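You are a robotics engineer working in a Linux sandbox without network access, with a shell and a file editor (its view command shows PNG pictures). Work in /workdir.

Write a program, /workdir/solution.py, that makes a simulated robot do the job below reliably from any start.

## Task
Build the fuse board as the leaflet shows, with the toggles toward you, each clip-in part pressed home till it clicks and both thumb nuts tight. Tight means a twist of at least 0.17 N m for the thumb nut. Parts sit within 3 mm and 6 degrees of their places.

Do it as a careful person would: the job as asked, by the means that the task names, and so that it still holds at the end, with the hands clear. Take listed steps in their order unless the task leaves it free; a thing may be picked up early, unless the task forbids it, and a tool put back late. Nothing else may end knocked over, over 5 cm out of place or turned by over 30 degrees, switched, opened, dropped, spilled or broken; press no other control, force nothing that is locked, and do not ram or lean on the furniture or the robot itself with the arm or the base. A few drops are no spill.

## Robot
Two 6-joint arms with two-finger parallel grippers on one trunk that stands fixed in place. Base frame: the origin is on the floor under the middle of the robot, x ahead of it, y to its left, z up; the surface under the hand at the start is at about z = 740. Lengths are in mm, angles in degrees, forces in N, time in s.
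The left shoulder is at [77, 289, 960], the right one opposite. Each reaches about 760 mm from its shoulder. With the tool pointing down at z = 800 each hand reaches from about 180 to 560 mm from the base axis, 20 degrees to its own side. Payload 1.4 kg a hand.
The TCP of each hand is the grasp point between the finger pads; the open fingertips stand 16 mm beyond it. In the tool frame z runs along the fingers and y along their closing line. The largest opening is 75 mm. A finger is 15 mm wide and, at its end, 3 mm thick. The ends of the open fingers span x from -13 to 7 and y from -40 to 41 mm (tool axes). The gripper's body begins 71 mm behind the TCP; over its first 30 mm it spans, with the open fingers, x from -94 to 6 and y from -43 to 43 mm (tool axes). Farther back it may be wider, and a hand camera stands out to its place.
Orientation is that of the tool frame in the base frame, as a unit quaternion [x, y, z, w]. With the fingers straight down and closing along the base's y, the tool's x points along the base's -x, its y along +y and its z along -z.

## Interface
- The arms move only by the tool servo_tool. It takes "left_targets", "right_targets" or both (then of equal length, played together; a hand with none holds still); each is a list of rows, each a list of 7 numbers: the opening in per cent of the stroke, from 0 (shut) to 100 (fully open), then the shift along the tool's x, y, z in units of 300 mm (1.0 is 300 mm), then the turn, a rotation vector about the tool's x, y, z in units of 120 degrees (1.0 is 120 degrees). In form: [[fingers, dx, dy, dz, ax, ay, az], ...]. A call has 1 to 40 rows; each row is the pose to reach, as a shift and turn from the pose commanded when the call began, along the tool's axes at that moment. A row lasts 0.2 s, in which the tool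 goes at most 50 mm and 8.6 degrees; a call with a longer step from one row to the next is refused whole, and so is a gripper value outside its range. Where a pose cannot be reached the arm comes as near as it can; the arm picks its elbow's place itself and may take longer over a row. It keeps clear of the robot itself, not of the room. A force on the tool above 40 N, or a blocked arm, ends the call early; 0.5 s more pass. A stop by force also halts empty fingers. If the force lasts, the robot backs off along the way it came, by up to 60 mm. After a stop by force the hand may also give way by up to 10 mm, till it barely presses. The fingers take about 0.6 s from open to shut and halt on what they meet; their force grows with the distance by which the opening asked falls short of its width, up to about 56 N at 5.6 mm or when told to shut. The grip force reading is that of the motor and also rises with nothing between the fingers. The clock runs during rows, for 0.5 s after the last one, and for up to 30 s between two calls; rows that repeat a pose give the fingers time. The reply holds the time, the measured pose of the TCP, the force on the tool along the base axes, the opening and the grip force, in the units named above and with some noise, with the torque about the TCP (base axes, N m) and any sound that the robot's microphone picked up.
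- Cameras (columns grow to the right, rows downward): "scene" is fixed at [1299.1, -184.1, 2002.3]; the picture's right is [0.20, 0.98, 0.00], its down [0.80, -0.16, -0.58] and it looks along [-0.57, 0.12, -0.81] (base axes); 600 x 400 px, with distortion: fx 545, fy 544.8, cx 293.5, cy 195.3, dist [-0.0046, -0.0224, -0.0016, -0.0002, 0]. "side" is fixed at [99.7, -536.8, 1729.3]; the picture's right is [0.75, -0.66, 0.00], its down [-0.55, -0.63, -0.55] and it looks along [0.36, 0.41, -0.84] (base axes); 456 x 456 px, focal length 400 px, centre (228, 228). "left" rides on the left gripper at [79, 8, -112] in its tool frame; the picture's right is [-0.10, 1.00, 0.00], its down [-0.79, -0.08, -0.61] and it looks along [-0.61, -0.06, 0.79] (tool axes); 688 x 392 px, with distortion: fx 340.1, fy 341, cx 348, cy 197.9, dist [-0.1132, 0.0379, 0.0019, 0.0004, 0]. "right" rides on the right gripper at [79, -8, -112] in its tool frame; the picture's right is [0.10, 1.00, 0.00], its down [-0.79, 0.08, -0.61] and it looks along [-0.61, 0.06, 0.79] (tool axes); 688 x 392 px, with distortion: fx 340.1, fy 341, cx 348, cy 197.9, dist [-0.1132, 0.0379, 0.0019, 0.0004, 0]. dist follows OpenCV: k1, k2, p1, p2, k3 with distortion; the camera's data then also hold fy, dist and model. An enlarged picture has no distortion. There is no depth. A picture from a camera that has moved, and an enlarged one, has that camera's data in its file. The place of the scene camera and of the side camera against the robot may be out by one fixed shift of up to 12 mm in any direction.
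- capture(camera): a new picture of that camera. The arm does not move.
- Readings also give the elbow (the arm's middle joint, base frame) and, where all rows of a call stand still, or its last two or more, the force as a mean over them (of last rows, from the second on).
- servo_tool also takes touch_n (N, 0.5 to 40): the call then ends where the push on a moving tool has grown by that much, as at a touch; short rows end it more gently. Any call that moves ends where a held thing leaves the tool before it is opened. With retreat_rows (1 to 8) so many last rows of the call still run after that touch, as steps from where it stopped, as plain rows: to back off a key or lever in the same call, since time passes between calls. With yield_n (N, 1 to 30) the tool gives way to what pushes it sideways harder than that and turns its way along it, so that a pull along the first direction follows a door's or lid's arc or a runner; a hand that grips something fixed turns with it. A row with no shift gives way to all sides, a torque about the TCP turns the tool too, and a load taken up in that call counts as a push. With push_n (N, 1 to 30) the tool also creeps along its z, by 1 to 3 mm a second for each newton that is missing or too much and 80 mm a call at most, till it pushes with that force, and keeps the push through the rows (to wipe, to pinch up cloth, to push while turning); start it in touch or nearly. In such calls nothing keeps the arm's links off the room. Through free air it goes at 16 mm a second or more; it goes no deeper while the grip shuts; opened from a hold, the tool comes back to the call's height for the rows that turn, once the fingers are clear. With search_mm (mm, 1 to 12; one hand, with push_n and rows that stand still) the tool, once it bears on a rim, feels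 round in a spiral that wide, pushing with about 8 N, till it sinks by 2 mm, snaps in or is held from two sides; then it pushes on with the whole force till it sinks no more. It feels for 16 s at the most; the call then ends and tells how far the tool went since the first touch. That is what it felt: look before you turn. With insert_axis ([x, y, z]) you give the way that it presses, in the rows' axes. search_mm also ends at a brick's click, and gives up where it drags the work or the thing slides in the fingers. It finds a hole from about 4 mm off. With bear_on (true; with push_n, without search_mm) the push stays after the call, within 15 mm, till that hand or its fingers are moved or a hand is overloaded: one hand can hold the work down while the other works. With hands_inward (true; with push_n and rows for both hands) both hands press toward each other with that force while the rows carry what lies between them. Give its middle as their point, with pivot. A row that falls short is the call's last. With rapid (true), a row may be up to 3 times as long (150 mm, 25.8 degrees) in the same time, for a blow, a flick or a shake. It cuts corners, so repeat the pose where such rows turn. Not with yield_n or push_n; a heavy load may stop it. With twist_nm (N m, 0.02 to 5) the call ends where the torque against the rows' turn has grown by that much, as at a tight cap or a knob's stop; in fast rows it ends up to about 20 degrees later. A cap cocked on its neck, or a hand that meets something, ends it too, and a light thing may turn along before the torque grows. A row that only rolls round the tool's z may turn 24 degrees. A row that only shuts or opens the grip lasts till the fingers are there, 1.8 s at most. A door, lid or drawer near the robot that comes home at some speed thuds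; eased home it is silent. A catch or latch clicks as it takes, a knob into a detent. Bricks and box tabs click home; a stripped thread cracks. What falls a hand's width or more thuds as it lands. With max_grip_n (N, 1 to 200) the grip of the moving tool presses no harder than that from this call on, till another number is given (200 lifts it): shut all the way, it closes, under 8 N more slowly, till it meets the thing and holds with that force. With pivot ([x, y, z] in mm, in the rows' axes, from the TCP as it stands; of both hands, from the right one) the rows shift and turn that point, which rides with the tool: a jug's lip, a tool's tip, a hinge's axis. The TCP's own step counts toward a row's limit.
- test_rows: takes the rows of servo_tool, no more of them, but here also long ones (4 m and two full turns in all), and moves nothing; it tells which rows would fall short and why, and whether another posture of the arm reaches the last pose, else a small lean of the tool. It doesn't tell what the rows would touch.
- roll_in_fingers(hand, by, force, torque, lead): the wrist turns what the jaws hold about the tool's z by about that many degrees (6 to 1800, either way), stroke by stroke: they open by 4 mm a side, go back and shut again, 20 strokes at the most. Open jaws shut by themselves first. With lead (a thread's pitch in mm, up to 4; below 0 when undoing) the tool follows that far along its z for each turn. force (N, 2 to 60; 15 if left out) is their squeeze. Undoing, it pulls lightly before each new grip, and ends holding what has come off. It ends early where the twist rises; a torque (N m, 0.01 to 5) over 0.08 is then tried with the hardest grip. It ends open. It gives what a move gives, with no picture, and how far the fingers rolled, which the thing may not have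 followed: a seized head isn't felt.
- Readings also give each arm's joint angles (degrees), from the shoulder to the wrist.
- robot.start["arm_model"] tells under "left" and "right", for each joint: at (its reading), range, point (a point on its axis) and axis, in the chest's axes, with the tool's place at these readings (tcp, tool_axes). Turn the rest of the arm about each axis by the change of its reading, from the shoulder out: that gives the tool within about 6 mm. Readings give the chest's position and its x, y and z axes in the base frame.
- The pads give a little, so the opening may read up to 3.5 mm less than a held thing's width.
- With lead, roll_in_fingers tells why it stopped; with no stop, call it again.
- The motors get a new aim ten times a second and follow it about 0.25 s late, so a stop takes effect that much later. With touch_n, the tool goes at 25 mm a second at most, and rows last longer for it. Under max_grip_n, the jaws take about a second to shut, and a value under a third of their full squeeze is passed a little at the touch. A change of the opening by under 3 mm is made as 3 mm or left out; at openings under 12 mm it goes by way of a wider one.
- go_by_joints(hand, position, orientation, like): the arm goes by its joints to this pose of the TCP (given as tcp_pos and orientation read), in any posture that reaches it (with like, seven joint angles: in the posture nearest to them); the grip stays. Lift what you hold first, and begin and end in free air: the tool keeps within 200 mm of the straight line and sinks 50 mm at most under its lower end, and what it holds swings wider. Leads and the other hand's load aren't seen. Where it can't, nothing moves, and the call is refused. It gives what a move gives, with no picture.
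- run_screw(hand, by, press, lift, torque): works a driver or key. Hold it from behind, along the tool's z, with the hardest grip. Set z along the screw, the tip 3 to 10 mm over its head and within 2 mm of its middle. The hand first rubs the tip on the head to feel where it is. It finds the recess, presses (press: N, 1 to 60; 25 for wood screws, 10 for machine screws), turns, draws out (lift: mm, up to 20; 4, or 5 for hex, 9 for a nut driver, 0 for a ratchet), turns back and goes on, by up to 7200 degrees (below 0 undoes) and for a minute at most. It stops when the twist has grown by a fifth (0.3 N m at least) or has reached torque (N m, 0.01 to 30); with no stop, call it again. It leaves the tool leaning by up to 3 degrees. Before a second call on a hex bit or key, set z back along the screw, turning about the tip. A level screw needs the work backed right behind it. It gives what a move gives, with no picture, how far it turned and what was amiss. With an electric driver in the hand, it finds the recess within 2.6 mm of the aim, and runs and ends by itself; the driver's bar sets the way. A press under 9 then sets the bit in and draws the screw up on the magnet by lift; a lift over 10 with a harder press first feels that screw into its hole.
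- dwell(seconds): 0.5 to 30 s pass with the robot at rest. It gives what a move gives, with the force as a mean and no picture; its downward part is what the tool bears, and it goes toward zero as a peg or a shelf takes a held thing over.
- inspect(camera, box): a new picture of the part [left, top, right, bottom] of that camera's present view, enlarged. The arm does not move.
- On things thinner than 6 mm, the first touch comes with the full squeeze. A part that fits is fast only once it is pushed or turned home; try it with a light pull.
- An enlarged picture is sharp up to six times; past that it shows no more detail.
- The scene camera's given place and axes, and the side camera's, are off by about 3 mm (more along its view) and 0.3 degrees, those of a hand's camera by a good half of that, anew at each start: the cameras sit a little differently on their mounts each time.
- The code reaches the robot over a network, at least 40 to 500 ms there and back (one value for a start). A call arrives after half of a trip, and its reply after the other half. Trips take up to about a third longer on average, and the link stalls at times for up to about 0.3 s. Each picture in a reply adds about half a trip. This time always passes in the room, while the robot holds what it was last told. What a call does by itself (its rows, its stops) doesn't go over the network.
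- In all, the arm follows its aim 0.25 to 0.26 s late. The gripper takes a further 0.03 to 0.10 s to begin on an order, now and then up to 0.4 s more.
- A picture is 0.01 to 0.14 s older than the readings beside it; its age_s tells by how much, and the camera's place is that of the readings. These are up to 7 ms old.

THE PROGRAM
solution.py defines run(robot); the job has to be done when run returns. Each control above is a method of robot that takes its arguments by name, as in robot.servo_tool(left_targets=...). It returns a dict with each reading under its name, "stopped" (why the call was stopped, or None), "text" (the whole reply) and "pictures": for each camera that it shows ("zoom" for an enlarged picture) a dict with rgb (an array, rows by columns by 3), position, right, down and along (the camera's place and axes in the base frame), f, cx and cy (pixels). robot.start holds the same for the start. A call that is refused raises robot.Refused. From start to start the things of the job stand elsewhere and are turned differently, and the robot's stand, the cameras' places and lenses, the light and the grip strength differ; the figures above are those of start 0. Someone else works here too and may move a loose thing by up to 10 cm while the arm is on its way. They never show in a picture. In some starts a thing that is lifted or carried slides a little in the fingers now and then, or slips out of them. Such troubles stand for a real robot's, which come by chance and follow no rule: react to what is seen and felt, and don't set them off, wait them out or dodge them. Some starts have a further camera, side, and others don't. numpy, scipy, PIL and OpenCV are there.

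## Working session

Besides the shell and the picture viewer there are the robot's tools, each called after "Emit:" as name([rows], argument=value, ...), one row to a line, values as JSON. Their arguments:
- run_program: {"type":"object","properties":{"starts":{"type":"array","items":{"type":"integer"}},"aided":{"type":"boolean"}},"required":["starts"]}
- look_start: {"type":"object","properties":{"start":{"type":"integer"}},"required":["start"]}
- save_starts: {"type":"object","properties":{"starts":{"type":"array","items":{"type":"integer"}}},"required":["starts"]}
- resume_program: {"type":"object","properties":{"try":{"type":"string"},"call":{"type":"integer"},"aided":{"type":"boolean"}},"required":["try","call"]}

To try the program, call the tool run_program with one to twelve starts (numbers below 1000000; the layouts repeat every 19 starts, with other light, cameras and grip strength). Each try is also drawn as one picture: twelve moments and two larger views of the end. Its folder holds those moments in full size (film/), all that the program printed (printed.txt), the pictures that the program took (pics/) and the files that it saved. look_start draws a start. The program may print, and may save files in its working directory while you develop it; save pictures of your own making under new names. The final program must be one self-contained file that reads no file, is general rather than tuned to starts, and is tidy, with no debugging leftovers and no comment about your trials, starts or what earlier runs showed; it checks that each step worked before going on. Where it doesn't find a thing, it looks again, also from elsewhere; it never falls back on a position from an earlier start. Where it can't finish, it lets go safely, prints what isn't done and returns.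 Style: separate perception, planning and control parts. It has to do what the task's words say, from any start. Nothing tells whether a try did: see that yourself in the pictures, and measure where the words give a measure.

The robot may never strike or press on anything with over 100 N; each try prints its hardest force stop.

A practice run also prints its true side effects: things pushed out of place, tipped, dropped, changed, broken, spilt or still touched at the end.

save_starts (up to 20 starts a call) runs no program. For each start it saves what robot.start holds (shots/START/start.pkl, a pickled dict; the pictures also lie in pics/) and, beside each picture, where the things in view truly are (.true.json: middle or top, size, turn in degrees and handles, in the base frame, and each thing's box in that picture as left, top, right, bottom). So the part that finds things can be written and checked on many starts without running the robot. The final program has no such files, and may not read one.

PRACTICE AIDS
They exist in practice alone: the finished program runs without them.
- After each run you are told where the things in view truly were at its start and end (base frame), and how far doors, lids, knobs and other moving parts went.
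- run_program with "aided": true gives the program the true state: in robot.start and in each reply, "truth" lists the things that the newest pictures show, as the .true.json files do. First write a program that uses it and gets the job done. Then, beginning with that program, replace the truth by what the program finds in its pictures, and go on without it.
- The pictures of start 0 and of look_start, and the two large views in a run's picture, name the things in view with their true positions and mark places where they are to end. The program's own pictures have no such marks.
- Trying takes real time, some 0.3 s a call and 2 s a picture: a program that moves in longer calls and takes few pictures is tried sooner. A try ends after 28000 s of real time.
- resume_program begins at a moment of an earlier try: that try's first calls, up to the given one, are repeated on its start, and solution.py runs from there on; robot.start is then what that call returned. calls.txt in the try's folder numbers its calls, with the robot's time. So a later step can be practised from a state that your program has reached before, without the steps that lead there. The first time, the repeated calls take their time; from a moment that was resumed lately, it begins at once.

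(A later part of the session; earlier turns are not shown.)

```bash
cd /workdir; cat src/90_hands.py src/75_eyes.py
```

```text
# ======================================================================================
# Control: taking, passing, setting down and seating parts
# ======================================================================================

class Handler:
    def __init__(self, scene):
        self.scene, self.cameras = scene, scene.cameras

    def look_at_held(self, arm, from_afar=False):
        if abs(arm.width - arm.held_width) > 4.5:
            raise arm.loss()
        corners = apply(arm.tool @ inverse(arm.hold), arm.held.kind.hull.corners)
        views = [self.cameras.take(arm.name, corners, 2.5)]
        views += [self.cameras.take(name, corners, 6) for name in self.cameras.fixed if from_afar or arm.held.kind.large]
        self.scene.refit_held(arm, views)

    @staticmethod
    def reach(arm, hover, goal, tolerance):
        """Go straight from a pose in the clear to a goal. Small steps go astray, so after a miss the whole way is gone again."""
        arm.settle(hover, 12 * unit(hover[:3, 3] - goal[:3, 3]), 1.5, 2)
        for allowed in tolerance * np.array([1, 1.15, 1.4, 2.5]):
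            arm.move(goal, 40)
            if norm(arm.tool[:3, 3] - goal[:3, 3]) < allowed:
                return
            arm.move(shift(min(1, 25 / norm(hover[:3, 3] - goal[:3, 3])) * (hover - goal)[:3, 3]) @ goal, 50, free=False)
        raise Trouble(f'the {arm.name} hand does not get to the part')

    def close_on(self, arm, part, hold, width):
        arm.grip(0, part.kind.squeeze)
        if abs(arm.width + 1 - width) > 4:
            raise Trouble(f'the fingers did not close on the {part.kind.name} as they should')
        miss = untwist(inverse(part.frame @ hold) @ arm.tool)
        arm.held, arm.hold, arm.held_width, arm.mishaps = part, hold @ twist(miss * (1, 0, 1, 0, 1, 0)), arm.width, 0

    def let_go(self, arm):
        """Open the fingers and draw them back. Returns the part."""
        part, opening = arm.held, min(STROKE, arm.width + 1 + 2 * FINGER_GAP)
        arm.anchor()
        part.frame, arm.held = arm.tool @ inverse(arm.hold), None
        arm.grip(opening)
        self.withdraw(arm)
        return part

    def withdraw(self, arm):
        """Draw an empty hand back into the clear."""
        if arm.opening == 0:
            arm.grip(min(STROKE, max(arm.width + 1 + 2 * FINGER_GAP, 24)))
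        obstacles = self.scene.obstacles() + self.scene.other(arm).body()
        if clearances(arm, arm.joints[None], [arm.width], obstacles, 20)[0] < 15:
            arm.move(plan_approach(arm, arm.tool, arm.width, obstacles), 50, free=False)

    def lift(self, arm):
        load = apply(inverse(arm.hold), arm.held.kind.skin)
        arm.move(plan_approach(arm, arm.tool, arm.width, self.scene.obstacles(arm.held), Z[None], load), 50, free=False)

    def approach(self, part, move, opening):
        """Go near a part and look at it. Returns a pose in the clear and the tool's pose at the part."""
        scene, arm, hold = self.scene, move.arm, move.grip.tools
        part.frame = move.start
        arm.anchor()
        hover = plan_approach(arm, part.frame @ hold, opening, scene.obstacles())
        scene.travel(arm, arm.posture(hover), opening)
        if not scene.relocate(part, self.cameras.take(arm.name)):
            raise Trouble(f'the {part.kind.name} lies otherwise than was thought')
        part.frame = min(part.frame @ part.kind.twins, key=lambda frame: norm(untwist(inverse(move.start) @ frame)))
        return shift(hover[:3, 3] - (move.start @ hold)[:3, 3]) @ part.frame @ hold, part.frame @ hold

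    def take(self, part, move):
        arm = move.arm
        self.reach(arm, *self.approach(part, move, min(STROKE, move.grip.widths + 2 * FINGER_GAP)), 2)
        self.close_on(arm, part, move.grip.tools, move.grip.widths)
        self.lift(arm)
        self.look_at_held(arm)

    def drag(self, part, move):
        arm, slide = move.arm, move.goal[:3, 3] - move.start[:3, 3]
        hover, touch = self.approach(part, move, 0)
        self.reach(arm, hover, shift(5 * Z) @ touch, 2.5)
        for share, speed in ((0, SLOW), (.5, 40), (1, 40)):
            tool = shift(share * slide) @ touch
            push = arm.lean(-5 * Z + 3 * unit(share * slide), apply(tool, FINGERTIP * Z), arm.posture(tool))
            arm.move(tool, speed, free=False, push=push)
        part.frame = shift((arm.tool - touch)[:3, 3] * (1, 1, 0)) @ part.frame
        arm.anchor()
        arm.move(shift(25 * Z) @ arm.tool, 50, free=False)
        self.withdraw(arm)
        self.scene.search(part)
        if norm((part.middle - apply(move.start, part.kind.shape.middle))[:2]) < 10:
            raise Trouble(f'the {part.kind.name} did not follow the fingers')

    def hover_over(self, arm, frame):
        """Carry the held part to a place straight above a pose. Returns the height."""
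        load = apply(inverse(arm.hold), arm.held.kind.skin)
        hover = plan_approach(arm, frame @ arm.hold, arm.width, self.scene.obstacles(arm.held), Z[None], load)
        self.scene.travel(arm, arm.posture(hover))
        return hover[2, 3] - (frame @ arm.hold)[2, 3]

    def set_down(self, arm, frame):
        height = self.hover_over(arm, frame)
        if arm.mishaps < 2:
            self.look_at_held(arm)
        arm.settle(shift(height * Z) @ frame @ arm.hold, 12 * Z, 1.5)
        arm.move(shift(8 * Z) @ frame @ arm.hold, 50)
        arm.move(shift(-2 * Z) @ frame @ arm.hold, SLOW, free=False)
        part = self.let_go(arm)
        part.frame = frame
        self.scene.relocate(part, self.cameras.take(arm.name))

    def hand_over(self, giver, frame, grip):
        scene, taker, part = self.scene, self.scene.other(giver), giver.held
        scene.travel(giver, giver.posture(frame @ giver.hold))
        self.look_at_held(giver)
        opening = min(STROKE, grip.widths + 2 * FINGER_GAP)
        scene.travel(taker, taker.posture(giver.tool @ inverse(giver.hold) @ grip.tools @ DRAWN_BACK), opening)
        frame = giver.tool @ inverse(giver.hold)
        fit = scene.match(self.cameras.take(taker.name), part, frame, (3, 3, 3, 1.5, 1.5, 1.5))
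        part.frame = fit.frame if fit.score > HELD_FIT else frame
        goal = part.frame @ grip.tools
        self.reach(taker, goal @ DRAWN_BACK, goal, 2)
        self.close_on(taker, part, grip.tools, grip.widths)
        giver.held = None
        giver.grip(min(STROKE, giver.width + 1 + 2 * FINGER_GAP))
        giver.anchor()
        giver.move(giver.tool @ DRAWN_BACK, 50, free=False)
        scene.park(giver)
        taker.anchor()
        self.look_at_held(taker)

    def line_up(self, arm, frame, tolerance, from_afar=False):
        """Hold a part still at a pose over the board, as checked by the cameras."""
        corners = arm.held.kind.hull.corners
        for attempt in range(6):
            self.scene.register(arm)
            self.look_at_held(arm, from_afar and not attempt)
            misses = apply(arm.held.frame, corners) - apply(frame, corners)
            if norm(misses * (1, 1, .5)).max() < tolerance * (1 + attempt / 6):
                return
            arm.settle(frame @ arm.hold, 12 * Z, 1, 2)
        raise Trouble(f'the {arm.held.kind.name} cannot be held still over its seat')

    def enter(self, arm, seat):
        """Bring the held part into its seat, as far as it goes without force."""
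        scene, part = self.scene, arm.held
        place, turn = scene.board @ shift(seat[:3, 3]), pose(seat[:3, :3])
        for share in (1, .6, .3):
            way = plan_entry(arm, ways_in(part.kind, seat, share), place, turn @ arm.hold, scene.obstacles(part))
            if way:
                break
        else:
            raise Trouble(f'the {part.kind.name} cannot be brought to its seat with this grip')
        first = place @ way[0][0] @ turn
        height = self.hover_over(arm, first)
        self.line_up(arm, shift(height * Z) @ first, 3.5, from_afar=True)
        arm.move(first @ arm.hold, 40)
        self.line_up(arm, first, 2.2)
        for step, force in way[1:]:
            arm.move(place @ step @ turn @ arm.hold, SLOW, free=False, push=arm.lean(place[:3, :3] @ force, place[:3, 3]))
        return place[:3, :3] @ (way[-1][1] * (.5, .5, 0))

    def raise_grip(self, arm, frame):
        """Where the fingers would keep a part from going home, take it again a little higher."""
        tools = pose(place=np.outer(np.arange(7), Z)) @ frame @ arm.hold
        room = clearances(arm, arm.model.solve(tools), [arm.width], self.scene.obstacles(arm.held), 2.5)
        if room[0] < min(1.2, room[-1] - 1):
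            part, width = arm.held, arm.width + 1
            arm.anchor()
            arm.held = None
            arm.grip(width + 7)
            arm.move(shift(Z) @ tools[room.argmax()], SLOW, free=False)
            part.frame = shift(Z) @ frame
            self.close_on(arm, part, inverse(frame) @ tools[room.argmax()], width)

    def clip_in(self, arm, seat):
        scene, part, clicks = self.scene, arm.held, arm.clicks
        aside = self.enter(arm, seat)
        if arm.clicks == clicks:
            self.raise_grip(arm, scene.board @ seat)
            arm.press((scene.board @ seat)[:3, 3], aside)
        if arm.clicks == clicks:
            self.lift(arm)
            raise Trouble(f'the {part.kind.name} did not click')
        self.let_go(arm)
        part.frame, part.seated = scene.board @ seat, True

    def lay_on(self, arm, seat):
        """Put the hood over the rail's parts and the studs."""
        scene, part = self.scene, arm.held
        self.enter(arm, seat)
        arm.anchor()
        if apply(inverse(scene.board @ seat) @ arm.tool @ inverse(arm.hold), part.kind.hull.corners[:4])[:, 2].mean() > 2.5:
            self.lift(arm)
            raise Trouble(f'the {part.kind.name} did not go down')
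        self.let_go(arm)
        part.frame, part.seated = scene.board @ seat, True

    def start_nut(self, arm, seat):
        """Set the held nut on its stud, give it one stroke, and try it with a light pull."""
        scene, part = self.scene, arm.held
        stroke = plan_stroke(arm, scene.board @ seat @ shift(THREAD_LENGTH * Z), arm.hold, scene.obstacles(part))
        stroke = stroke[max(0, len(stroke) // 2 - 7):]
        above = shift(8 * Z) @ stroke[0]
        self.line_up(arm, shift(self.hover_over(arm, above) * Z) @ above, 3.5, from_afar=True)
        arm.move(above @ arm.hold, 40)
        self.line_up(arm, above, 1.4)
        down = arm.lean(-3 * Z, stroke[0, :3, 3])
        arm.move(stroke[0] @ arm.hold, SLOW, free=False, push=down)
        for piece in np.array_split(stroke[1:], len(stroke) // 8):
            down = arm.lean(-3 * Z, stroke[0, :3, 3], arm.posture(piece[-1] @ arm.hold))
            arm.follow([arm.posture(frame @ arm.hold) for frame in piece], STEADY, free=False, push=down)
        arm.move(stroke[-1] @ arm.hold, SLOW, free=False, push=-down)
        caught = (arm.tool @ inverse(arm.hold))[2, 3] < stroke[-1, 2, 3] + 6
        arm.anchor()
        if not caught:
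            self.lift(arm)
            raise Trouble('the thumb nut did not catch its thread')
        self.let_go(arm)
        part.frame, part.seated, part.fast = scene.board @ seat, True, False

    @staticmethod
    def take_again(arm, tools, tolerance):
        """Open the fingers round a nut, turn back to the first of some tool poses, and shut them."""
        arm.anchor()
        arm.grip(NUT_OPENING)
        nearest = np.argmin(norm(arm.model.solve(tools) - arm.joints))
        arm.follow([arm.posture(tool) for tool in tools[nearest::-1]])
        arm.settle(tools[0], 10 * Z, tolerance, 2)
        arm.grip(0, NUT.squeeze)
        if abs(arm.width - NUT_WIDTH) > 4:
            raise Trouble('the fingers did not close on the thumb nut')

    def tighten(self, arm, tools):
        """Twist a stalled nut slowly till the fingers slip, which is well before its thread would strip. Returns the greatest torque."""
        tools, torques = tools[max(0, len(tools) // 2 - 5):][:10], [0]
        self.take_again(arm, tools, 1.3)
        with contextlib.suppress(Trouble):
            for tool in tools[1:]:
                arm.follow([arm.posture(tool)], SLOW, free=False)
                torques.append(arm.torque)
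        return max(torques)

    def screw_down(self, part, move):
        """Run a nut down by strokes till it stalls, and tighten it till the twist has twice been well over what is asked."""
        scene, arm = self.scene, move.arm
        tools = shift(Z) @ plan_stroke(arm, move.goal, move.grip.tools, scene.obstacles(part)) @ move.grip.tools
        middle = tools[len(tools) // 2]
        hover = plan_approach(arm, middle, NUT_OPENING, scene.obstacles())
        arm.anchor()
        scene.travel(arm, arm.posture(hover), NUT_OPENING)
        if scene.match(scene.register(arm), part, shift(3 * Z) @ part.frame, (1, 1, 4, .5, .5, .01)).score < HELD_FIT:
            part.seated = False
            raise Lost(part, 'is not on its stud')
        self.reach(arm, hover, middle, 2)
        idle, proofs, turns = [.05], 0, 0
        while proofs < 2:
            if turns > 2 * THREAD_LENGTH / THREAD_PITCH:
                raise Trouble('the thumb nut does not get tight')
            if not proofs:
                self.take_again(arm, tools, 3)
                turns += 5 * len(tools) / 360
                with contextlib.suppress(Trouble):
                    arm.follow([arm.posture(tool) for tool in tools[1:]], free=False, twist_nm=2 * TIGHT)
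                    if arm.torque < np.median(idle) + .8 * TIGHT:
                        idle.append(arm.torque)
                        continue
            turns += .2
            proofs += self.tighten(arm, tools) - np.clip(np.median(idle), 0, .1) > 1.5 * TIGHT
        part.fast = True
        arm.anchor()
        arm.grip(NUT_OPENING)
        self.withdraw(arm)


# ======================================================================================
# Control: the cameras
# ======================================================================================

TABLE_SPOTS = np.array([(x, y, TABLE) for x in np.linspace(240, 700, 20) for y in np.linspace(-480, 480, 41)])


class Cameras:
    """Takes pictures and gives each its true pose, its colour balance and what of the robot hides its sight."""

    def __init__(self, robot, arms):
        self.robot, self.arms = robot, {arm.name: arm for arm in arms}
        self.wide = {name: View(picture) for name, picture in robot.start['pictures'].items()}
        self.fixed = [name for name in self.wide if name not in self.arms]
        self.corrections = {name: np.eye(4) for name in self.fixed}
        self.balances = {name: wood_balance(view.colours(TABLE_SPOTS)) for name, view in self.wide.items()}

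    def take(self, name, points=None, closest=4):
        """A picture, enlarged round some points if they are given."""
        wide, arm = self.wide[name], self.arms.get(name)
        if arm:
            wide.frame = arm.camera
        box = None if points is None else wide.box_round(points, closest)
        if box is None or box[2] - box[0] > .85 * wide.size[0]:
            view = View(self.robot.capture(camera=name)['pictures'][name])
        else:
            view = View(self.robot.inspect(camera=name, box=box)['pictures']['zoom'])
        view.camera, view.balance = name, self.balances[name]
        if arm:
            arm.sighted(view)
        else:
            view.frame = self.corrections[name] @ view.frame
        view.blockers += [thing for other in self.arms.values() if other is not arm for thing in other.body()]
        return view

    def rebalance(self, views, known):
        """Set each camera's colour balance by the table top in its pictures."""
        for name in {view.camera for view in views}:
            own = [view for view in views if view.camera == name]
            colours = np.vstack([view.colours(TABLE_SPOTS[Swatch(view, known).at(TABLE_SPOTS) != UNSEEN]) for view in own])
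            self.balances[name][:] = wood_balance(colours)
        View.gradients.cache_clear()
```

```bash
cd /workdir; cat src/50_survey.py
```

```text
# ======================================================================================
# Perception: finding things by their colours in many pictures at once
# ======================================================================================

LEVELS = 60
UNSEEN = LEVELS ** 3
LEAST_MATCH, SURE_MATCH = .3, .42


def colour_features(rgb):
    """Brightness, redness and blueness of balanced colours."""
    logs = np.log(rgb + .06)
    return np.stack([logs.mean(-1), logs[..., 0] - logs[..., 1], logs[..., 2] - logs[..., 1]], -1)


def colour_codes(rgb):
    return np.minimum(np.sqrt(rgb) * 36, LEVELS - 1).astype(np.int32) @ np.array([LEVELS ** 2, LEVELS, 1], np.int32)


@functools.cache
def agreements():
    """For each paint and each quantised colour, how well they agree compared with the best paint."""
    colours = colour_features(((np.indices((LEVELS,) * 3).reshape(3, -1).T + .5) / 36) ** 2)
    likelihoods = []
    for mean, spread in zip(colour_features(PALETTE), PAINT_SPREADS):
        axes = rot_x(heading(mean[1:] + (.05, -.08)))
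        likelihoods.append((1 + norm((colours - mean) @ axes / spread) ** 2 / 6) ** -4.5 / spread.prod() ** .5)
    likelihoods = np.array(likelihoods) * np.where(np.isin(range(len(PALETTE)), (WOOD, WHITE)), 2.5, 1)[:, None]
    return np.c_[np.sqrt(likelihoods / likelihoods.max(0)), np.zeros(len(PALETTE))].astype(np.float32)


def wood_balance(colours):
    """The gains that give the table top, which most of these colours come from, its usual colour."""
    warmth = (colours[:, 0] + 1.) / (colours[:, 2] + 1.)
    return PALETTE[WOOD] / (np.median(colours[warmth >= np.median(warmth)], 0) + 1)


class Swatch:
    """A view's quantised colours, without the places that known things cover."""

    def __init__(self, view, known=()):
        self.view, self.codes = view, colour_codes(cv2.GaussianBlur(view.raw, (0, 0), .7) * view.balance.astype(np.float32))
        self.codes[view.valid == 0] = UNSEEN
        self.hide([*view.blockers, *known])

    def hide(self, things):
        for shape, frame in things:
            for solid in shape.solids:
                corners = apply(frame, solid.corners)
                if apply(inverse(self.view.frame), corners)[:, 2].min() > 15:
                    outline = cv2.convexHull(np.round(self.view.project(corners)).astype(np.int32))
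                    cv2.fillConvexPoly(self.codes, outline, UNSEEN)

    def at(self, points):
        pixels = np.clip(self.view.project(points) + .5, 0, np.array(self.codes.shape[::-1]) - 1).astype(int)
        return self.codes[pixels[..., 1], pixels[..., 0]]


SIGHTS = rot_z(np.arange(16) * 22.5) @ rot_y(np.arange(5)[:, None] * 15 + 7.5) @ Z


class Template:
    """Painted points on a kind of part as it lies and in the air round it, and from where each can be seen."""

    def __init__(self, kind, rest):
        self.kind, self.rest = kind, rest
        random, shape = np.random.default_rng(0), Shape([solid.moved(rest) for solid in kind.shape.solids])
        eyes = shape.middle + 1500 * SIGHTS.reshape(-1, 3)
        hits = []
        for eye in eyes[::5]:
            rays = unit(random.uniform(shape.low, shape.high, (600, 3)) - eye)
            distance, paint, normal = shape.trace(eye, rays)
            hit = np.isfinite(distance)
            hits.append(np.c_[eye + distance[hit, None] * rays[hit], normal[hit], paint[hit]])
        hits = random.permutation(np.vstack(hits))
        paints = [paint for paint in np.unique(hits[:, 6]).astype(int) if paint == kind.key or np.mean(hits[:, 6] == paint) > .06]
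        self.marks = [self.mark(shape, hits[hits[:, 6] == paint], paint) for paint in paints]
        groups = [hits[hits[:, 6] == paint][:24 if paint == kind.key and len(paints) > 1 else 48] for paint in paints]
        points, normals, _ = np.split(np.vstack(groups), (3, 6), 1)
        facing = [(shape.trace(eye, unit(points - eye))[0] > norm(points - eye) - .5) * np.sum(normals * unit(eye - points), 1) for eye in eyes]
        air, gap = random.uniform(shape.low - [15, 15, 0], shape.high + [15, 15, 0], (4000, 3)), 4 + shape.radius / 30
        air = air[np.abs(shape.gaps(air, 30) - gap - 1) < 1][:80]
        lines = air + np.multiply.outer(np.linspace(-1.5, 1.5, 31) * shape.radius, SIGHTS.reshape(-1, 1, 3))
        clear = shape.gaps(lines.reshape(-1, 3), gap).reshape(lines.shape[:3]).min(0) > gap - 1
        self.points, self.weights = np.vstack([points, air]), np.c_[np.maximum(facing, 0), clear].reshape(*SIGHTS.shape[:2], -1)
        sizes = [len(group) for group in groups + [air]]
        self.paints, self.groups = np.repeat(paints + [WOOD], sizes), np.repeat(np.eye(len(sizes)), sizes, 0)
        self.unseen_shares = np.array([.5 if np.mean(hits[:, 6] == paint) < .3 else .2 for paint in paints] + [.5])
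        self.emphasis = [.5 if paint in (BRASS, STEEL) and paint != kind.key else 1 for paint in paints] + [1]

    @staticmethod
    def mark(shape, hits, paint):
        """The middle and the size of the largest patch of a paint."""
        patches = [hits[Shape([solid]).gaps(hits[:, :3], 9) < 8, :3] for solid in shape.solids if solid.paint == paint]
        patch = max(patches, key=len)
        return paint, np.median(patch, 0), max(4, np.sqrt(patch[:, :2].std(0).prod()))

    def shares(self, swatches, frames):
        """For some poses on the table, how much of each paint agrees with the pictures and how much is seen."""
        points = apply(frames, self.points)
        agreed, seen = np.zeros((2, *points.shape[:2]))
        for swatch in swatches:
            near = np.nonzero(swatch.view.covers(swatch.view.project(frames[:, :3, 3])) | (self.kind.shape.radius > 80))[0]
            codes = swatch.at(points[near])
            x, y, z = unit(apply(inverse(frames[near]), swatch.view.frame[None, :3, 3])[:, 0]).T
            steep, round_about = np.degrees(np.arccos(z)) // 15, np.round(heading((x, y)) / 22.5) % 16
            weights = self.weights[np.minimum(steep, 4).astype(int), round_about.astype(int)] * (codes != UNSEEN)
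            agreed[near] += weights * agreements()[self.paints, codes]
            seen[near] += weights
        return agreed @ self.groups, seen @ self.groups

    def scores(self, swatches, places):
        """How well each place (x, y and yaw) suits the pictures, from zero to one."""
        agreed, seen = self.shares(swatches, table_poses(places.reshape(-1, 3)))
        logs = np.log((agreed + 4 * self.unseen_shares) / (seen + 4))
        return np.exp(np.average(logs, 1, self.emphasis)).reshape(places.shape[:-1])

    def seeds(self, swatches, area, known):
        """Places, at all yaws, that put a patch of paint where the pictures show most of it."""
        yaws = np.arange(0, 360, 15) if len(self.kind.twins) < 3 else np.zeros(1)
        places = []
        for paint, middle, size in self.marks:
            grid = np.stack(np.meshgrid(*(np.arange(*limits, size / 1.5) for limits in area), TABLE + middle[2], indexing='ij'), -1)[:, :, 0]
            codes = np.array([swatch.at(grid) for swatch in swatches])
            share = agreements()[paint, codes].sum(0) / ((codes != UNSEEN).sum(0) + .5 + len(swatches) / 20)
            share = cv2.GaussianBlur(share, (0, 0), 1.2)
            peaks = share == cv2.dilate(share, np.ones((5, 5)))
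            peaks[peaks] = gaps(grid[peaks] * [1, 1, 0] + (TABLE + 8) * Z, known, 1) > 0
            spots = grid[peaks][np.argsort(-share[peaks])[:12], :2]
            places.append(np.dstack([spots[:, None] - (rot_z(yaws) @ middle)[:, :2], np.tile(yaws, (len(spots), 1))]))
        return np.vstack(places)

    def refine(self, swatches, places, area):
        """The best few of some places after a random descent from each, and their scores."""
        random = np.random.default_rng(0)
        spread = np.array([3 + self.kind.shape.radius / 8] * 2 + [10])
        for shrink in .75 ** np.arange(7):
            trials = places[:, None] + random.normal(size=(len(places), 24, 3)) * spread * shrink * (np.arange(24) > 0)[:, None]
            trials[..., :2] = np.clip(trials[..., :2], *area.T)
            scores = self.scores(swatches, trials)
            kept = np.argsort(-scores.max(1))[:max(6, len(places) - 3)]
            places, scores = trials[kept, scores[kept].argmax(1)], scores[kept].max(1)
        return places, scores

    def search(self, swatches, area, known):
        """The best poses for the part in an area, with their scores. The best are also tried the other way round."""
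        area = area + np.array([1, -1]) * min(self.kind.shape.radius / 2, 45)
        places = self.seeds(swatches, area, known)
        scores = self.scores(swatches, places)
        best = np.argsort(-scores.max(1))[:6, None]
        places, scores = self.refine(swatches, places[best, np.argsort(-scores, 1)[best[:, 0], :3]].reshape(-1, 3), area)
        if not self.kind.round:
            turned = [places[:3] + np.c_[2 * (rot_z(places[:3, 2]) @ middle)[:, :2], [180] * 3] for _, middle, _ in self.marks]
            places, scores = self.refine(swatches, np.vstack([places, *turned]), area)
        return list(zip(scores, table_poses(places) @ self.rest))


def table_poses(places):
    return pose(rot_z(places[:, 2]), np.c_[places[:, :2], np.full(len(places), TABLE)])


@functools.cache
def templates_of(kind):
    return [Template(kind, rest) for rest in kind.rests]


def distance_between(kind, first, second):
    """How far a part's corners go from one pose to another, or to one that looks the same."""
    return norm(apply(first @ kind.twins, kind.hull.corners) - apply(second, kind.hull.corners)).max(1).min()


def flat_spread(doubt, turn):
    return doubt, doubt, .1, .1, .1, turn


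def key_share(view, kind, frame, others):
    """How much of a part's telling paint shows where it should; a half where none of it can be seen."""
    pixels = view.project(apply(frame, kind.key_points))
    _, paint, _, owner = view.trace([(kind.shape, frame), *others, *view.blockers], pixels)
    pixels = np.unique(np.round(pixels[(paint == kind.key) & (owner == 0) & view.covers(pixels)] / 2).astype(int) * 2, axis=0)
    return (agreements()[kind.key, colour_codes(view.lookup(view.raw, pixels) * view.balance)].sum() + 4) / (len(pixels) + 8)


def find_leaflet(views, board):
    """The leaflet stands behind the board and faces the robot."""
    fits = [fit_pose(views, LEAFLET.shape, board @ shift(x, y, 0), flat_spread(22, 5), count=50)
            for x in range(-150, 151, 50) for y in (180, 225, 270)]
    return max(fits, key=lambda fit: fit.score).frame


class Survey:
    """Pictures of the table, in which parts are looked for one after the other."""

    def __init__(self, views, known):
        self.known = list(known)
        self.swatches = [Swatch(view, known) for view in views]

    def best_views(self, shape, frame, count):
        points = apply(frame, shape.corners[::len(shape.corners) // 16 + 1])
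        sizes = [np.mean(swatch.at(points) != UNSEEN) ** 3 * swatch.view.f / norm(swatch.view.frame[:3, 3] - frame[:3, 3])
                 for swatch in self.swatches]
        return [self.swatches[index].view for index in np.argsort(sizes)[::-1][:count] if sizes[index] > .2 * max(sizes)]

    def find(self, kind, area):
        """The score and pose of the best match for a kind of part in an area."""
        matches = []
        for score, frame in sorted((match for template in templates_of(kind) for match in template.search(self.swatches, area, self.known)),
                                   key=lambda match: -match[0]):
            if all(distance_between(kind, frame, other) > 9 for _, other, _ in matches) and self.has_room(kind, frame):
                if not matches or (score > .7 * matches[0][0] and len(matches) < 4):
                    doubt = flat_spread(3 + kind.shape.radius / 15, 6)
                    fit = fit_pose(self.best_views(kind.shape, frame, 4), kind.shape, frame, doubt, self.known, count=100)
                    matches.append((score, frame, fit))
        scored = [(score * np.sqrt(fit.score), fit.frame) for score, _, fit in matches if self.has_room(kind, fit.frame)]
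        return max(scored, key=lambda match: match[0], default=(0, None))

    def has_room(self, kind, frame):
        room = gaps(apply(frame, np.vstack([kind.hull.middle, kind.skin])), self.known, 1)
        return room[0] > 0 and room.min() > -5

    def accept(self, kind, frame):
        self.known.append((kind.hull, frame))
        for swatch in self.swatches:
            swatch.hide([(kind.hull, frame)])

    def strange_spots(self, area):
        """Places that nothing known covers and that do not look like the table, the strangest first."""
        grid = np.stack(np.meshgrid(*(np.arange(low + 15, high - 10, 4) for low, high in area), TABLE + 5, indexing='ij'), -1)[:, :, 0]
        codes = np.array([swatch.at(grid) for swatch in self.swatches])
        wood = cv2.GaussianBlur((agreements()[WOOD, codes].sum(0) + .4) / ((codes != UNSEEN).sum(0) + .5), (0, 0), 2)
        lows = (wood == cv2.erode(wood, np.ones((21, 21)))) & (wood < .6)
        return list(grid[lows][np.argsort(wood[lows])])

    def find_all(self, kinds, area):
        """Find one part for each entry of a list of kinds, the large ones first."""
        found = []
        for _, alike in itertools.groupby(sorted(kinds, key=lambda kind: -kind.shape.radius), lambda kind: kind.shape.radius):
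            alike, matches = list(alike), {}
            while alike:
                for kind in set(alike) - set(matches):
                    matches[kind] = self.find(kind, area)
                kind = max(matches, key=lambda kind: matches[kind][0])
                score, frame = matches.pop(kind)
                alike.remove(kind)
                if score > LEAST_MATCH:
                    found.append((kind, frame, score))
                    self.accept(kind, frame)
                    matches = {kind: match for kind, match in matches.items() if match[0] > .55 and self.has_room(kind, match[1])}
        return found
```

```bash
cd /workdir; cat src/60_planning.py | head -330
```

```text
# ======================================================================================
# Planning: room, routes and viewpoints
# ======================================================================================

FINGER_GAP = 6          # between each open finger and the part
ROUTE_ROOM = 22
TABLE_FRICTION = .7
NUT_WIDTH, NUT_OPENING = 24, 39


def gaps(points, obstacles, limit):
    """How far points are from some placed shapes, up to a limit."""
    flat = points.reshape(-1, 3)
    result = np.full(len(flat), float(limit))
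    low, high = flat.min(0, initial=1e4), flat.max(0, initial=-1e4)
    for shape, frame in obstacles:
        corners = apply(frame, shape.corners)
        start, end = corners.min(0) - limit, corners.max(0) + limit
        if np.all(start < high) and np.all(end > low):
            near = np.nonzero(flat[:, 2] < end[2])[0]
            for axis in (1, 0):
                near = near[(flat[near, axis] > start[axis]) & (flat[near, axis] < end[axis])]
            result[near] = np.minimum(result[near], shape.gaps(apply(inverse(frame), flat[near]), limit))
    return result.reshape(points.shape[:-1])


def clearances(arm, postures, openings, obstacles, limit, load=None):
    """The room round an arm in each of some postures, with each of its openings and any points that it carries."""
    result = np.zeros(len(postures))
    openings = np.broadcast_to(openings, (len(postures), np.shape(openings)[-1]))
    for start in range(0, len(postures), 100):
        chunk = slice(start, start + 100)
        frames = arm.model.frames(postures[chunk])
        points = [hand_points(frames[:, 6], column) for column in openings[chunk].T]
        room = [HAND_ROOM] * len(points) + [np.full(len(skin), 8) for _, skin in LINK_POINTS]
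        points += [apply(frames[:, index], skin) for index, skin in LINK_POINTS]
        if load is not None:
            points, room = points + [apply(frames[:, 6], load)], room + [np.zeros(len(load))]
        points = np.concatenate(points, 1)
        result[chunk] = (np.minimum(gaps(points, obstacles + arm.keep_out, limit + 8), 3 * (points[..., 2] - TABLE - 1.2)) - np.concatenate(room)).min(1)
    return np.minimum(result, limit)


def posture_costs(arm, postures):
    """Postures near a joint's limit cost more, those beyond it without end."""
    margins = arm.model.margins(postures)
    return np.where(margins.min(-1) > 2.5, np.sum(np.clip(1 - margins / [14, 14, 14, 14, 14, 14], 0, 1) ** 2, -1) * 2
                    + np.clip(1 - (postures[..., 2] - 25) / 45, 0, 1) ** 2 * 4, np.inf)


def failure_costs(arm, tools):
    """Tool poses like those at which a move has just failed cost more."""
    marks = np.diag([30, 0, -30])
    distances = [np.sum((apply(tools, marks) - apply(failed, marks)) ** 2, (-2, -1)) for failed in arm.failures]
    return 4 * np.sum(np.exp(-np.array(distances) / 600), 0)


def boxed(things, margin):
    """Boxes round some placed shapes, with a margin."""
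    return [(Shape([box(DARK, *zip(shape.low - margin, shape.high + margin))]), frame) for shape, frame in things]


def plan_route(arm, start, goal, opening, obstacles, load=None):
    """Postures that lead from one posture to another with room to spare."""
    def room_along(path):
        dense = np.vstack([np.linspace(a, b, int(np.abs(b - a).max() / 3) + 2) for a, b in zip(path, path[1:])])
        away = [np.abs(dense - end).max(1) for end in (start, goal)]
        needed = np.minimum(ROUTE_ROOM, np.minimum(*(room - 3 + .7 * far for room, far in zip(ends, away))))
        return np.min(clearances(arm, dense, [opening], obstacles, ROUTE_ROOM, load) - needed)

    def raised(posture, height):
        return arm.model.solve(shift(height * Z) @ arm.model.tool(posture))

    ends = clearances(arm, np.array([start, goal]), [opening], obstacles, ROUTE_ROOM, load)
    paths = [[]] + [[raised(start, height), raised(goal, height)] for height in (30, 70, 120)]
    paths += [[start + lift, goal + lift] for lift in np.outer((8, 16, 28), [0, -1, .3, .3, 0, 0])]
    random = np.random.default_rng(0)
    for spread in np.linspace(8, 35, 60):
        detour = random.normal(size=6) * spread - [0, spread, 0, 0, 0, 0]
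        paths.append([start + share * (goal - start) + detour for share in random.uniform((0, .6), (.4, 1))])
    best, most = None, -12
    for path in paths:
        if all(arm.model.margins(via).min() > 1 for via in path):
            room = room_along([start, *path, goal])
            if room > most:
                best, most = path, room
            if room >= 0:
                break
    if best is None:
        raise Trouble(f'the {arm.name} arm finds no free way')
    return [*best, goal]


def plan_approach(arm, tool, opening, obstacles, ways=None, load=None):
    """A pose in the clear from which a straight move leads to a tool pose: along the tool, from above, or between."""
    ways = unit(np.linspace(-tool[:3, 2], Z, 4)) if ways is None else ways
    lengths = np.arange(8, 121, 8)
    starts = pose(tool[:3, :3], tool[:3, 3] + lengths[:, None, None] * ways).reshape(-1, 4, 4)
    postures = arm.model.solve(starts)
    costs, room = posture_costs(arm, postures), np.zeros(len(starts))
    room[np.isfinite(costs)] = clearances(arm, postures[np.isfinite(costs)], [opening], obstacles, 16, load)
    costs, room = costs.reshape(len(lengths), -1), room.reshape(len(lengths), -1)
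    tightest = np.minimum.accumulate(np.minimum(room, 6)) if load is None else 6
    costs = np.maximum.accumulate(costs) + 3 * (1 - tightest / 6) ** 2 + 6 * (1 - room / 16) + np.abs(lengths - 40)[:, None] / 50
    if not np.isfinite(costs).any():
        raise Trouble(f'the {arm.name} hand has no straight way in')
    return starts[np.argmin(costs + np.arange(len(ways)) * .1)]


def plan_viewpoint(arm, target, distance, obstacles, avoid=(), load=None):
    """A posture from which the hand's camera has a free sight of a point, from a side not yet used."""
    toward = heading(target[:2] - (60, 300 * arm.side))
    yaws, leans, stretches = (grid.ravel() for grid in np.meshgrid(np.arange(-100, 101, 20), np.arange(-24, 49, 12), (1, 1.2, 1.5, 1.9, 2.4)))
    turns = pointing_down(toward + yaws, leans)
    eye, sight = CAMERA_MOUNTS[arm.side][:3, 3], rot_y(-22) @ Z
    tools = pose(turns, target - (turns @ (eye + np.outer(distance * stretches, sight))[..., None])[..., 0])
    postures = arm.model.solve(tools)
    costs = posture_costs(arm, postures) + 3 * (stretches - 1) + (leans / 30) ** 2 + norm(postures - arm.joints) / 80
    eyes = tools[:, :3, 3] + turns @ eye
    for used in avoid:
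        costs += 6 * np.clip(1 - angle_between(eyes - target, used - target) / 45, 0, 1)
    best = np.isfinite(costs)
    room = clearances(arm, postures[best], [arm.opening], obstacles, 30, load)
    lines = target + np.linspace(.1, 1, 30)[:, None, None] * (eyes[best] - target)
    hidden = gaps(lines, obstacles, 5).min(0) < 4
    costs = costs[best] + 4 * hidden + np.where(room > 18, (30 - room) / 12, np.inf)
    if not np.isfinite(costs).any():
        raise Trouble(f'the {arm.name} camera has no viewpoint')
    return postures[best][costs.argmin()]


# ======================================================================================
# Planning: grips, and how a part gets to its seat
# ======================================================================================

PAD = np.array([(x, 0, z) for z in range(-3, 16, 2) for x in range(5, -24, -2) if x > -6.5 - (16 - z) * .84])


@dataclass
class Grips:
    """Tool poses in a part's frame, the widths that they hold and what speaks against each."""
    tools: np.ndarray
    widths: np.ndarray
    costs: np.ndarray

    def __getitem__(self, index):
        return Grips(self.tools[index], self.widths[index], self.costs[index])

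    def for_pressing(self):
        """The same grips, dearer the more a push down on the part would turn it in the fingers."""
        levers = np.sum(apply(self.tools, [(-1, 0, 10)])[:, 0] * np.cross(self.tools[:, :3, 1], Z), 1)
        return Grips(self.tools, self.widths, self.costs + (levers / 7) ** 2)


@functools.cache
def grips_of(kind):
    turns = (rot_y(np.arange(0, 360, 7.5))[:, None] @ rot_z([0, 180])).reshape(-1, 3, 3)
    fingers = np.vstack([solid.skin(12) for solid in finger_solids(1, 0)])
    found = []
    for faces in kind.faces:
        half = np.array(faces.half)
        spots = [np.linspace(-extent, extent, min(9, int(extent / 2) * 2 + 1)) * (extent > 3) for extent in half + [0, 1]]
        spots[1] = np.r_[spots[1], [-half[1] - 2.2, half[1] + 2.2] if half[1] < 7.5 else []]
        tools = pose(turns[:, None], [(u, 0, v) for u in spots[0] for v in spots[1]]).reshape(-1, 4, 4) @ shift(1, 0, -9)
        pads = apply(tools, PAD)[..., ::2]
        touching = np.prod(np.clip((half - np.abs(pads)) / 3, 0, 1), -1)
        areas = 4 * touching.sum(1) * max(1, 8 / half[0])
        axes = pose(np.c_[faces.along, faces.across, np.cross(faces.along, faces.across)], faces.centre)
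        middles = np.einsum('nk,nkc->nc', touching, pads) / (touching.sum(1)[:, None] + 1e-9)
        levers = np.abs(middles - apply(inverse(axes), kind.shape.middle)[::2]) / np.maximum(half, 12)
        keep = areas > (13 if half[1] < 7.5 and kind.weight < 1 else 24)
        tools, costs = axes @ tools[keep], 60 / areas[keep] + levers[keep] ** 2 @ [1, .2]
        points = np.vstack([(fingers + [0, faces.width / 2 + 3, 0]) * [1, s, 1] for s in (1, -1)] + [HAND_POINTS[HAND_SIDES == 0]])
        room = np.concatenate([kind.hull.gaps(apply(chunk, points).reshape(-1, 3), 4).reshape(len(chunk), -1).min(1)
                               for chunk in np.array_split(tools, 8)])
        found.append((tools[room > 2], np.full(np.sum(room > 2), faces.width), costs[room > 2]))
    return Grips(*map(np.concatenate, zip(*found)))


def reaching_costs(arm, tools):
    """The postures for some grips from above with fairly level fingers, and what each costs before obstacles are counted."""
    level = (np.abs(tools[..., 2, 1]) < .42) & (tools[..., 2, 2] < -.25)
    postures = np.full(level.shape + (6,), np.nan)
    postures[level] = arm.model.solve(tools[level])
    lowest = (tools[..., 2, :3] @ hand_shape(STROKE).corners[-8:].T).min(-1) + tools[..., 2, 3]
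    costs = posture_costs(arm, postures) + 1.5 * (1 + tools[..., 2, 2]) + 30 * tools[..., 2, 1] ** 2 + (postures[..., 4] / 90 - 1) ** 2
    return postures, np.where(level & (lowest > TABLE + 8) & np.isfinite(costs), costs, np.inf)


def holding_costs(arm, grips, frames, obstacles):
    """What each grip costs an arm with the part at each of some poses. A grip already made may be a tighter fit."""
    tools = frames[:, None] @ grips.tools
    postures, costs = reaching_costs(arm, tools)
    able = np.isfinite(costs + grips.costs)
    lifted = posture_costs(arm, arm.model.solve(shift(20 * Z) @ tools[able]))
    costs[able] += np.maximum(lifted - posture_costs(arm, postures[able]), 0) / 2 + failure_costs(arm, tools[able])
    able &= np.isfinite(costs)
    widths = np.broadcast_to(grips.widths, able.shape)[able]
    room = clearances(arm, postures[able], np.add.outer(widths, [-3, 2 * FINGER_GAP]), obstacles, 6)
    costs[able] += np.where(room > (-1 if arm.held else 1), 3 * (1 - room / 6) ** 2, np.inf)
    return costs + grips.costs


@dataclass
class Move:
    """Take a part with one arm and grip, then seat it, set it down or hand it to the other arm's grip; or drag it, or screw it down."""
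    cost: float
    action: str
    arm: object
    grip: Grips
    start: np.ndarray
    goal: np.ndarray
    second_grip: Grips = None


def cheapest(moves):
    return min(filter(None, moves), key=lambda move: move.cost, default=None)


class Options:
    """The grips with which one arm can hold a part at a pose, each with the best of the part's equal turns."""

    def __init__(self, arm, grips, frames, costs):
        self.arm, self.index = arm, np.nonzero(np.isfinite(costs.min(0)))[0]
        self.grips = Grips(grips.tools, grips.widths, costs.min(0))[self.index]
        self.frames = frames[costs.argmin(0)][self.index]

    @classmethod
    def at(cls, arm, kind, grips, frame, obstacles):
        return cls(arm, grips, frame @ kind.twins, holding_costs(arm, grips, frame @ kind.twins, obstacles))

    @classmethod
    def held(cls, arm):
        return cls(arm, Grips(arm.hold[None], np.array([arm.width + 1]), np.zeros(1)), arm.held.frame[None], np.zeros((1, 1)))


def pressing_costs(arm, grips, frames):
    """A push costs more the farther the soft joints give under it."""
    postures = np.nan_to_num(arm.model.solve(frames[:, None] @ grips.tools))
    slopes = levers(arm.side, arm_frames(arm.side, postures), frames[:, None, :3, 3])
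    return (norm(np.sum(slopes * slopes[..., 2:] / JOINT_STIFFNESS[:, None], -2)) / 5) ** 2


def seating_costs(arm, kind, grips, seat, obstacles):
    costs = holding_costs(arm, grips.for_pressing(), seat @ kind.twins, obstacles)
    if kind is NUT:
        return costs + 20 / np.maximum(np.sum(costs < costs.min(0) + 2, 0), 1)
    return costs + pressing_costs(arm, grips, seat @ kind.twins) * (kind is not HOOD)


def plan_direct(kind, taking, seat, obstacles):
    grips = taking.grips
    costs = seating_costs(taking.arm, kind, grips, seat, obstacles)
    if np.isfinite(costs).any():
        twin, best = np.unravel_index(costs.argmin(), costs.shape)
        return Move(costs[twin, best], 'seat', taking.arm, grips[best], taking.frames[best], seat @ kind.twins[twin])


def plan_station(kind, taking, seating, stations, obstacles):
    """Set the part down where a grip that can seat it is to be had."""
    legs, bound = (taking, seating), np.zeros(len(stations))
    for leg in legs:
        some = leg.grips[np.argsort(leg.grips.costs)[::len(leg.grips.costs) // 150 + 1]]
        bound += (reaching_costs(leg.arm, stations[:, None] @ some.tools)[1] + some.costs).min(1, initial=np.inf)
    moves = []
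    for station in stations[np.argsort(bound)[:min(24, np.isfinite(bound).sum())]]:
        down, up = (holding_costs(leg.arm, leg.grips, station[None], obstacles)[0] for leg in legs)
        best = down.argmin()
        if np.isfinite(down[best] + up.min()):
            moves.append(Move(down[best] + up.min() + 1, 'set down', taking.arm, taking.grips[best], taking.frames[best], station))
        if len(moves) == 4:
            break
    return cheapest(moves)


HANDOVER_POSES = pose(Rotation.random(1200, random_state=0).as_matrix()[:, None],
                      [(340, 0, 940), (410, 0, 940), (380, 80, 960), (380, -80, 960)]).reshape(-1, 4, 4)
DRAWN_BACK = shift(0, 0, -45)


def hands_room(first, second):
    """The room between two hands on one part while either opens and draws back."""
    room = np.inf
    for still, moving in ((first, second), (second, first)):
        points = np.vstack([hand_points(inverse(still.tools) @ moving.tools @ shift(0, 0, -back), moving.widths + gap)
                            for back, gap in ((0, 0), (0, 2 * FINGER_GAP), (25, 2 * FINGER_GAP))])
        room = min(room, np.min(hand_shape(round(still.widths)).gaps(points, 20) - np.tile(HAND_ROOM, 3)))
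    return room


def plan_handover(kind, taking, seating, obstacles):
    """Pass the part through the air to a grip of the other arm that can seat it."""
    def marks(grips):
        return apply(grips.tools, [(0, 0, 12), (-12, 0, -5), (-30, 0, -30), (-50, 0, -90), (84, 0, -118)]).swapaxes(0, 1)

    apart = np.array([norm(a[:, None] - b) for a, b in zip(marks(taking.grips), marks(seating.grips))])
    crowding = np.clip(1 - apart / np.array([28, 45, 90, 180, 110])[:, None, None], 0, 1)
    totals = taking.grips.costs[:, None] + seating.grips.costs + 12 * np.sum(crowding ** 2, 0)
    totals += np.random.default_rng(0).uniform(0, .6, totals.shape)
    moves = []
    for pair in np.argsort(totals, axis=None)[:400]:
        given, taken = np.unravel_index(pair, totals.shape)
        holds = ((taking.arm, taking.grips[given]), (seating.arm, seating.grips[taken]))
        room = hands_room(holds[0][1], holds[1][1])
        if room < 7:
            continue
        frames = HANDOVER_POSES @ shift(-kind.shape.middle)
        postures = [arm.model.solve(frames @ grip.tools) for arm, grip in holds]
        costs = sum(posture_costs(arm, joints) + posture_costs(arm, arm.model.solve(frames @ grip.tools @ DRAWN_BACK))
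                    + failure_costs(arm, frames @ grip.tools) + norm((joints - arm.home) / [90, 90, 90, 150, 90, 150]) ** 2 / 2
                    for (arm, grip), joints in zip(holds, postures))
        for best in np.argsort(costs)[:min(5, np.isfinite(costs).sum())]:
            links = [arm.model.body(joints[best], STROKE)[:-1] for (arm, _), joints in zip(holds, postures)]
            if all(clearances(arm, joints[best][None], [STROKE], obstacles + other, 25)[0] >= 25
                   for (arm, _), joints, other in zip(holds, postures, links[::-1])):
                cost = holds[0][1].costs + holds[1][1].costs + costs[best] + 25 / room
                moves.append(Move(cost, 'hand over', taking.arm, holds[0][1], taking.frames[given], frames[best], holds[1][1]))
                break
        if len(moves) == 30:
            break
    return cheapest(moves)


def free_stations(kind, area, obstacles):
    """Poses in which a part can lie by itself in an area of the table."""
    near, side = area[0, 0] + kind.shape.radius * .7 + 30, min(kind.shape.radius + 50, 140)
    spots = np.array([(x, y, TABLE) for x in np.arange(max(near, 240), 620, 35) for y in np.arange(area[1, 0] + side, area[1, 1] - side, 35)])
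    spots = spots[norm(np.abs(spots[:, :2]) - (60, 300)) < 560]
```

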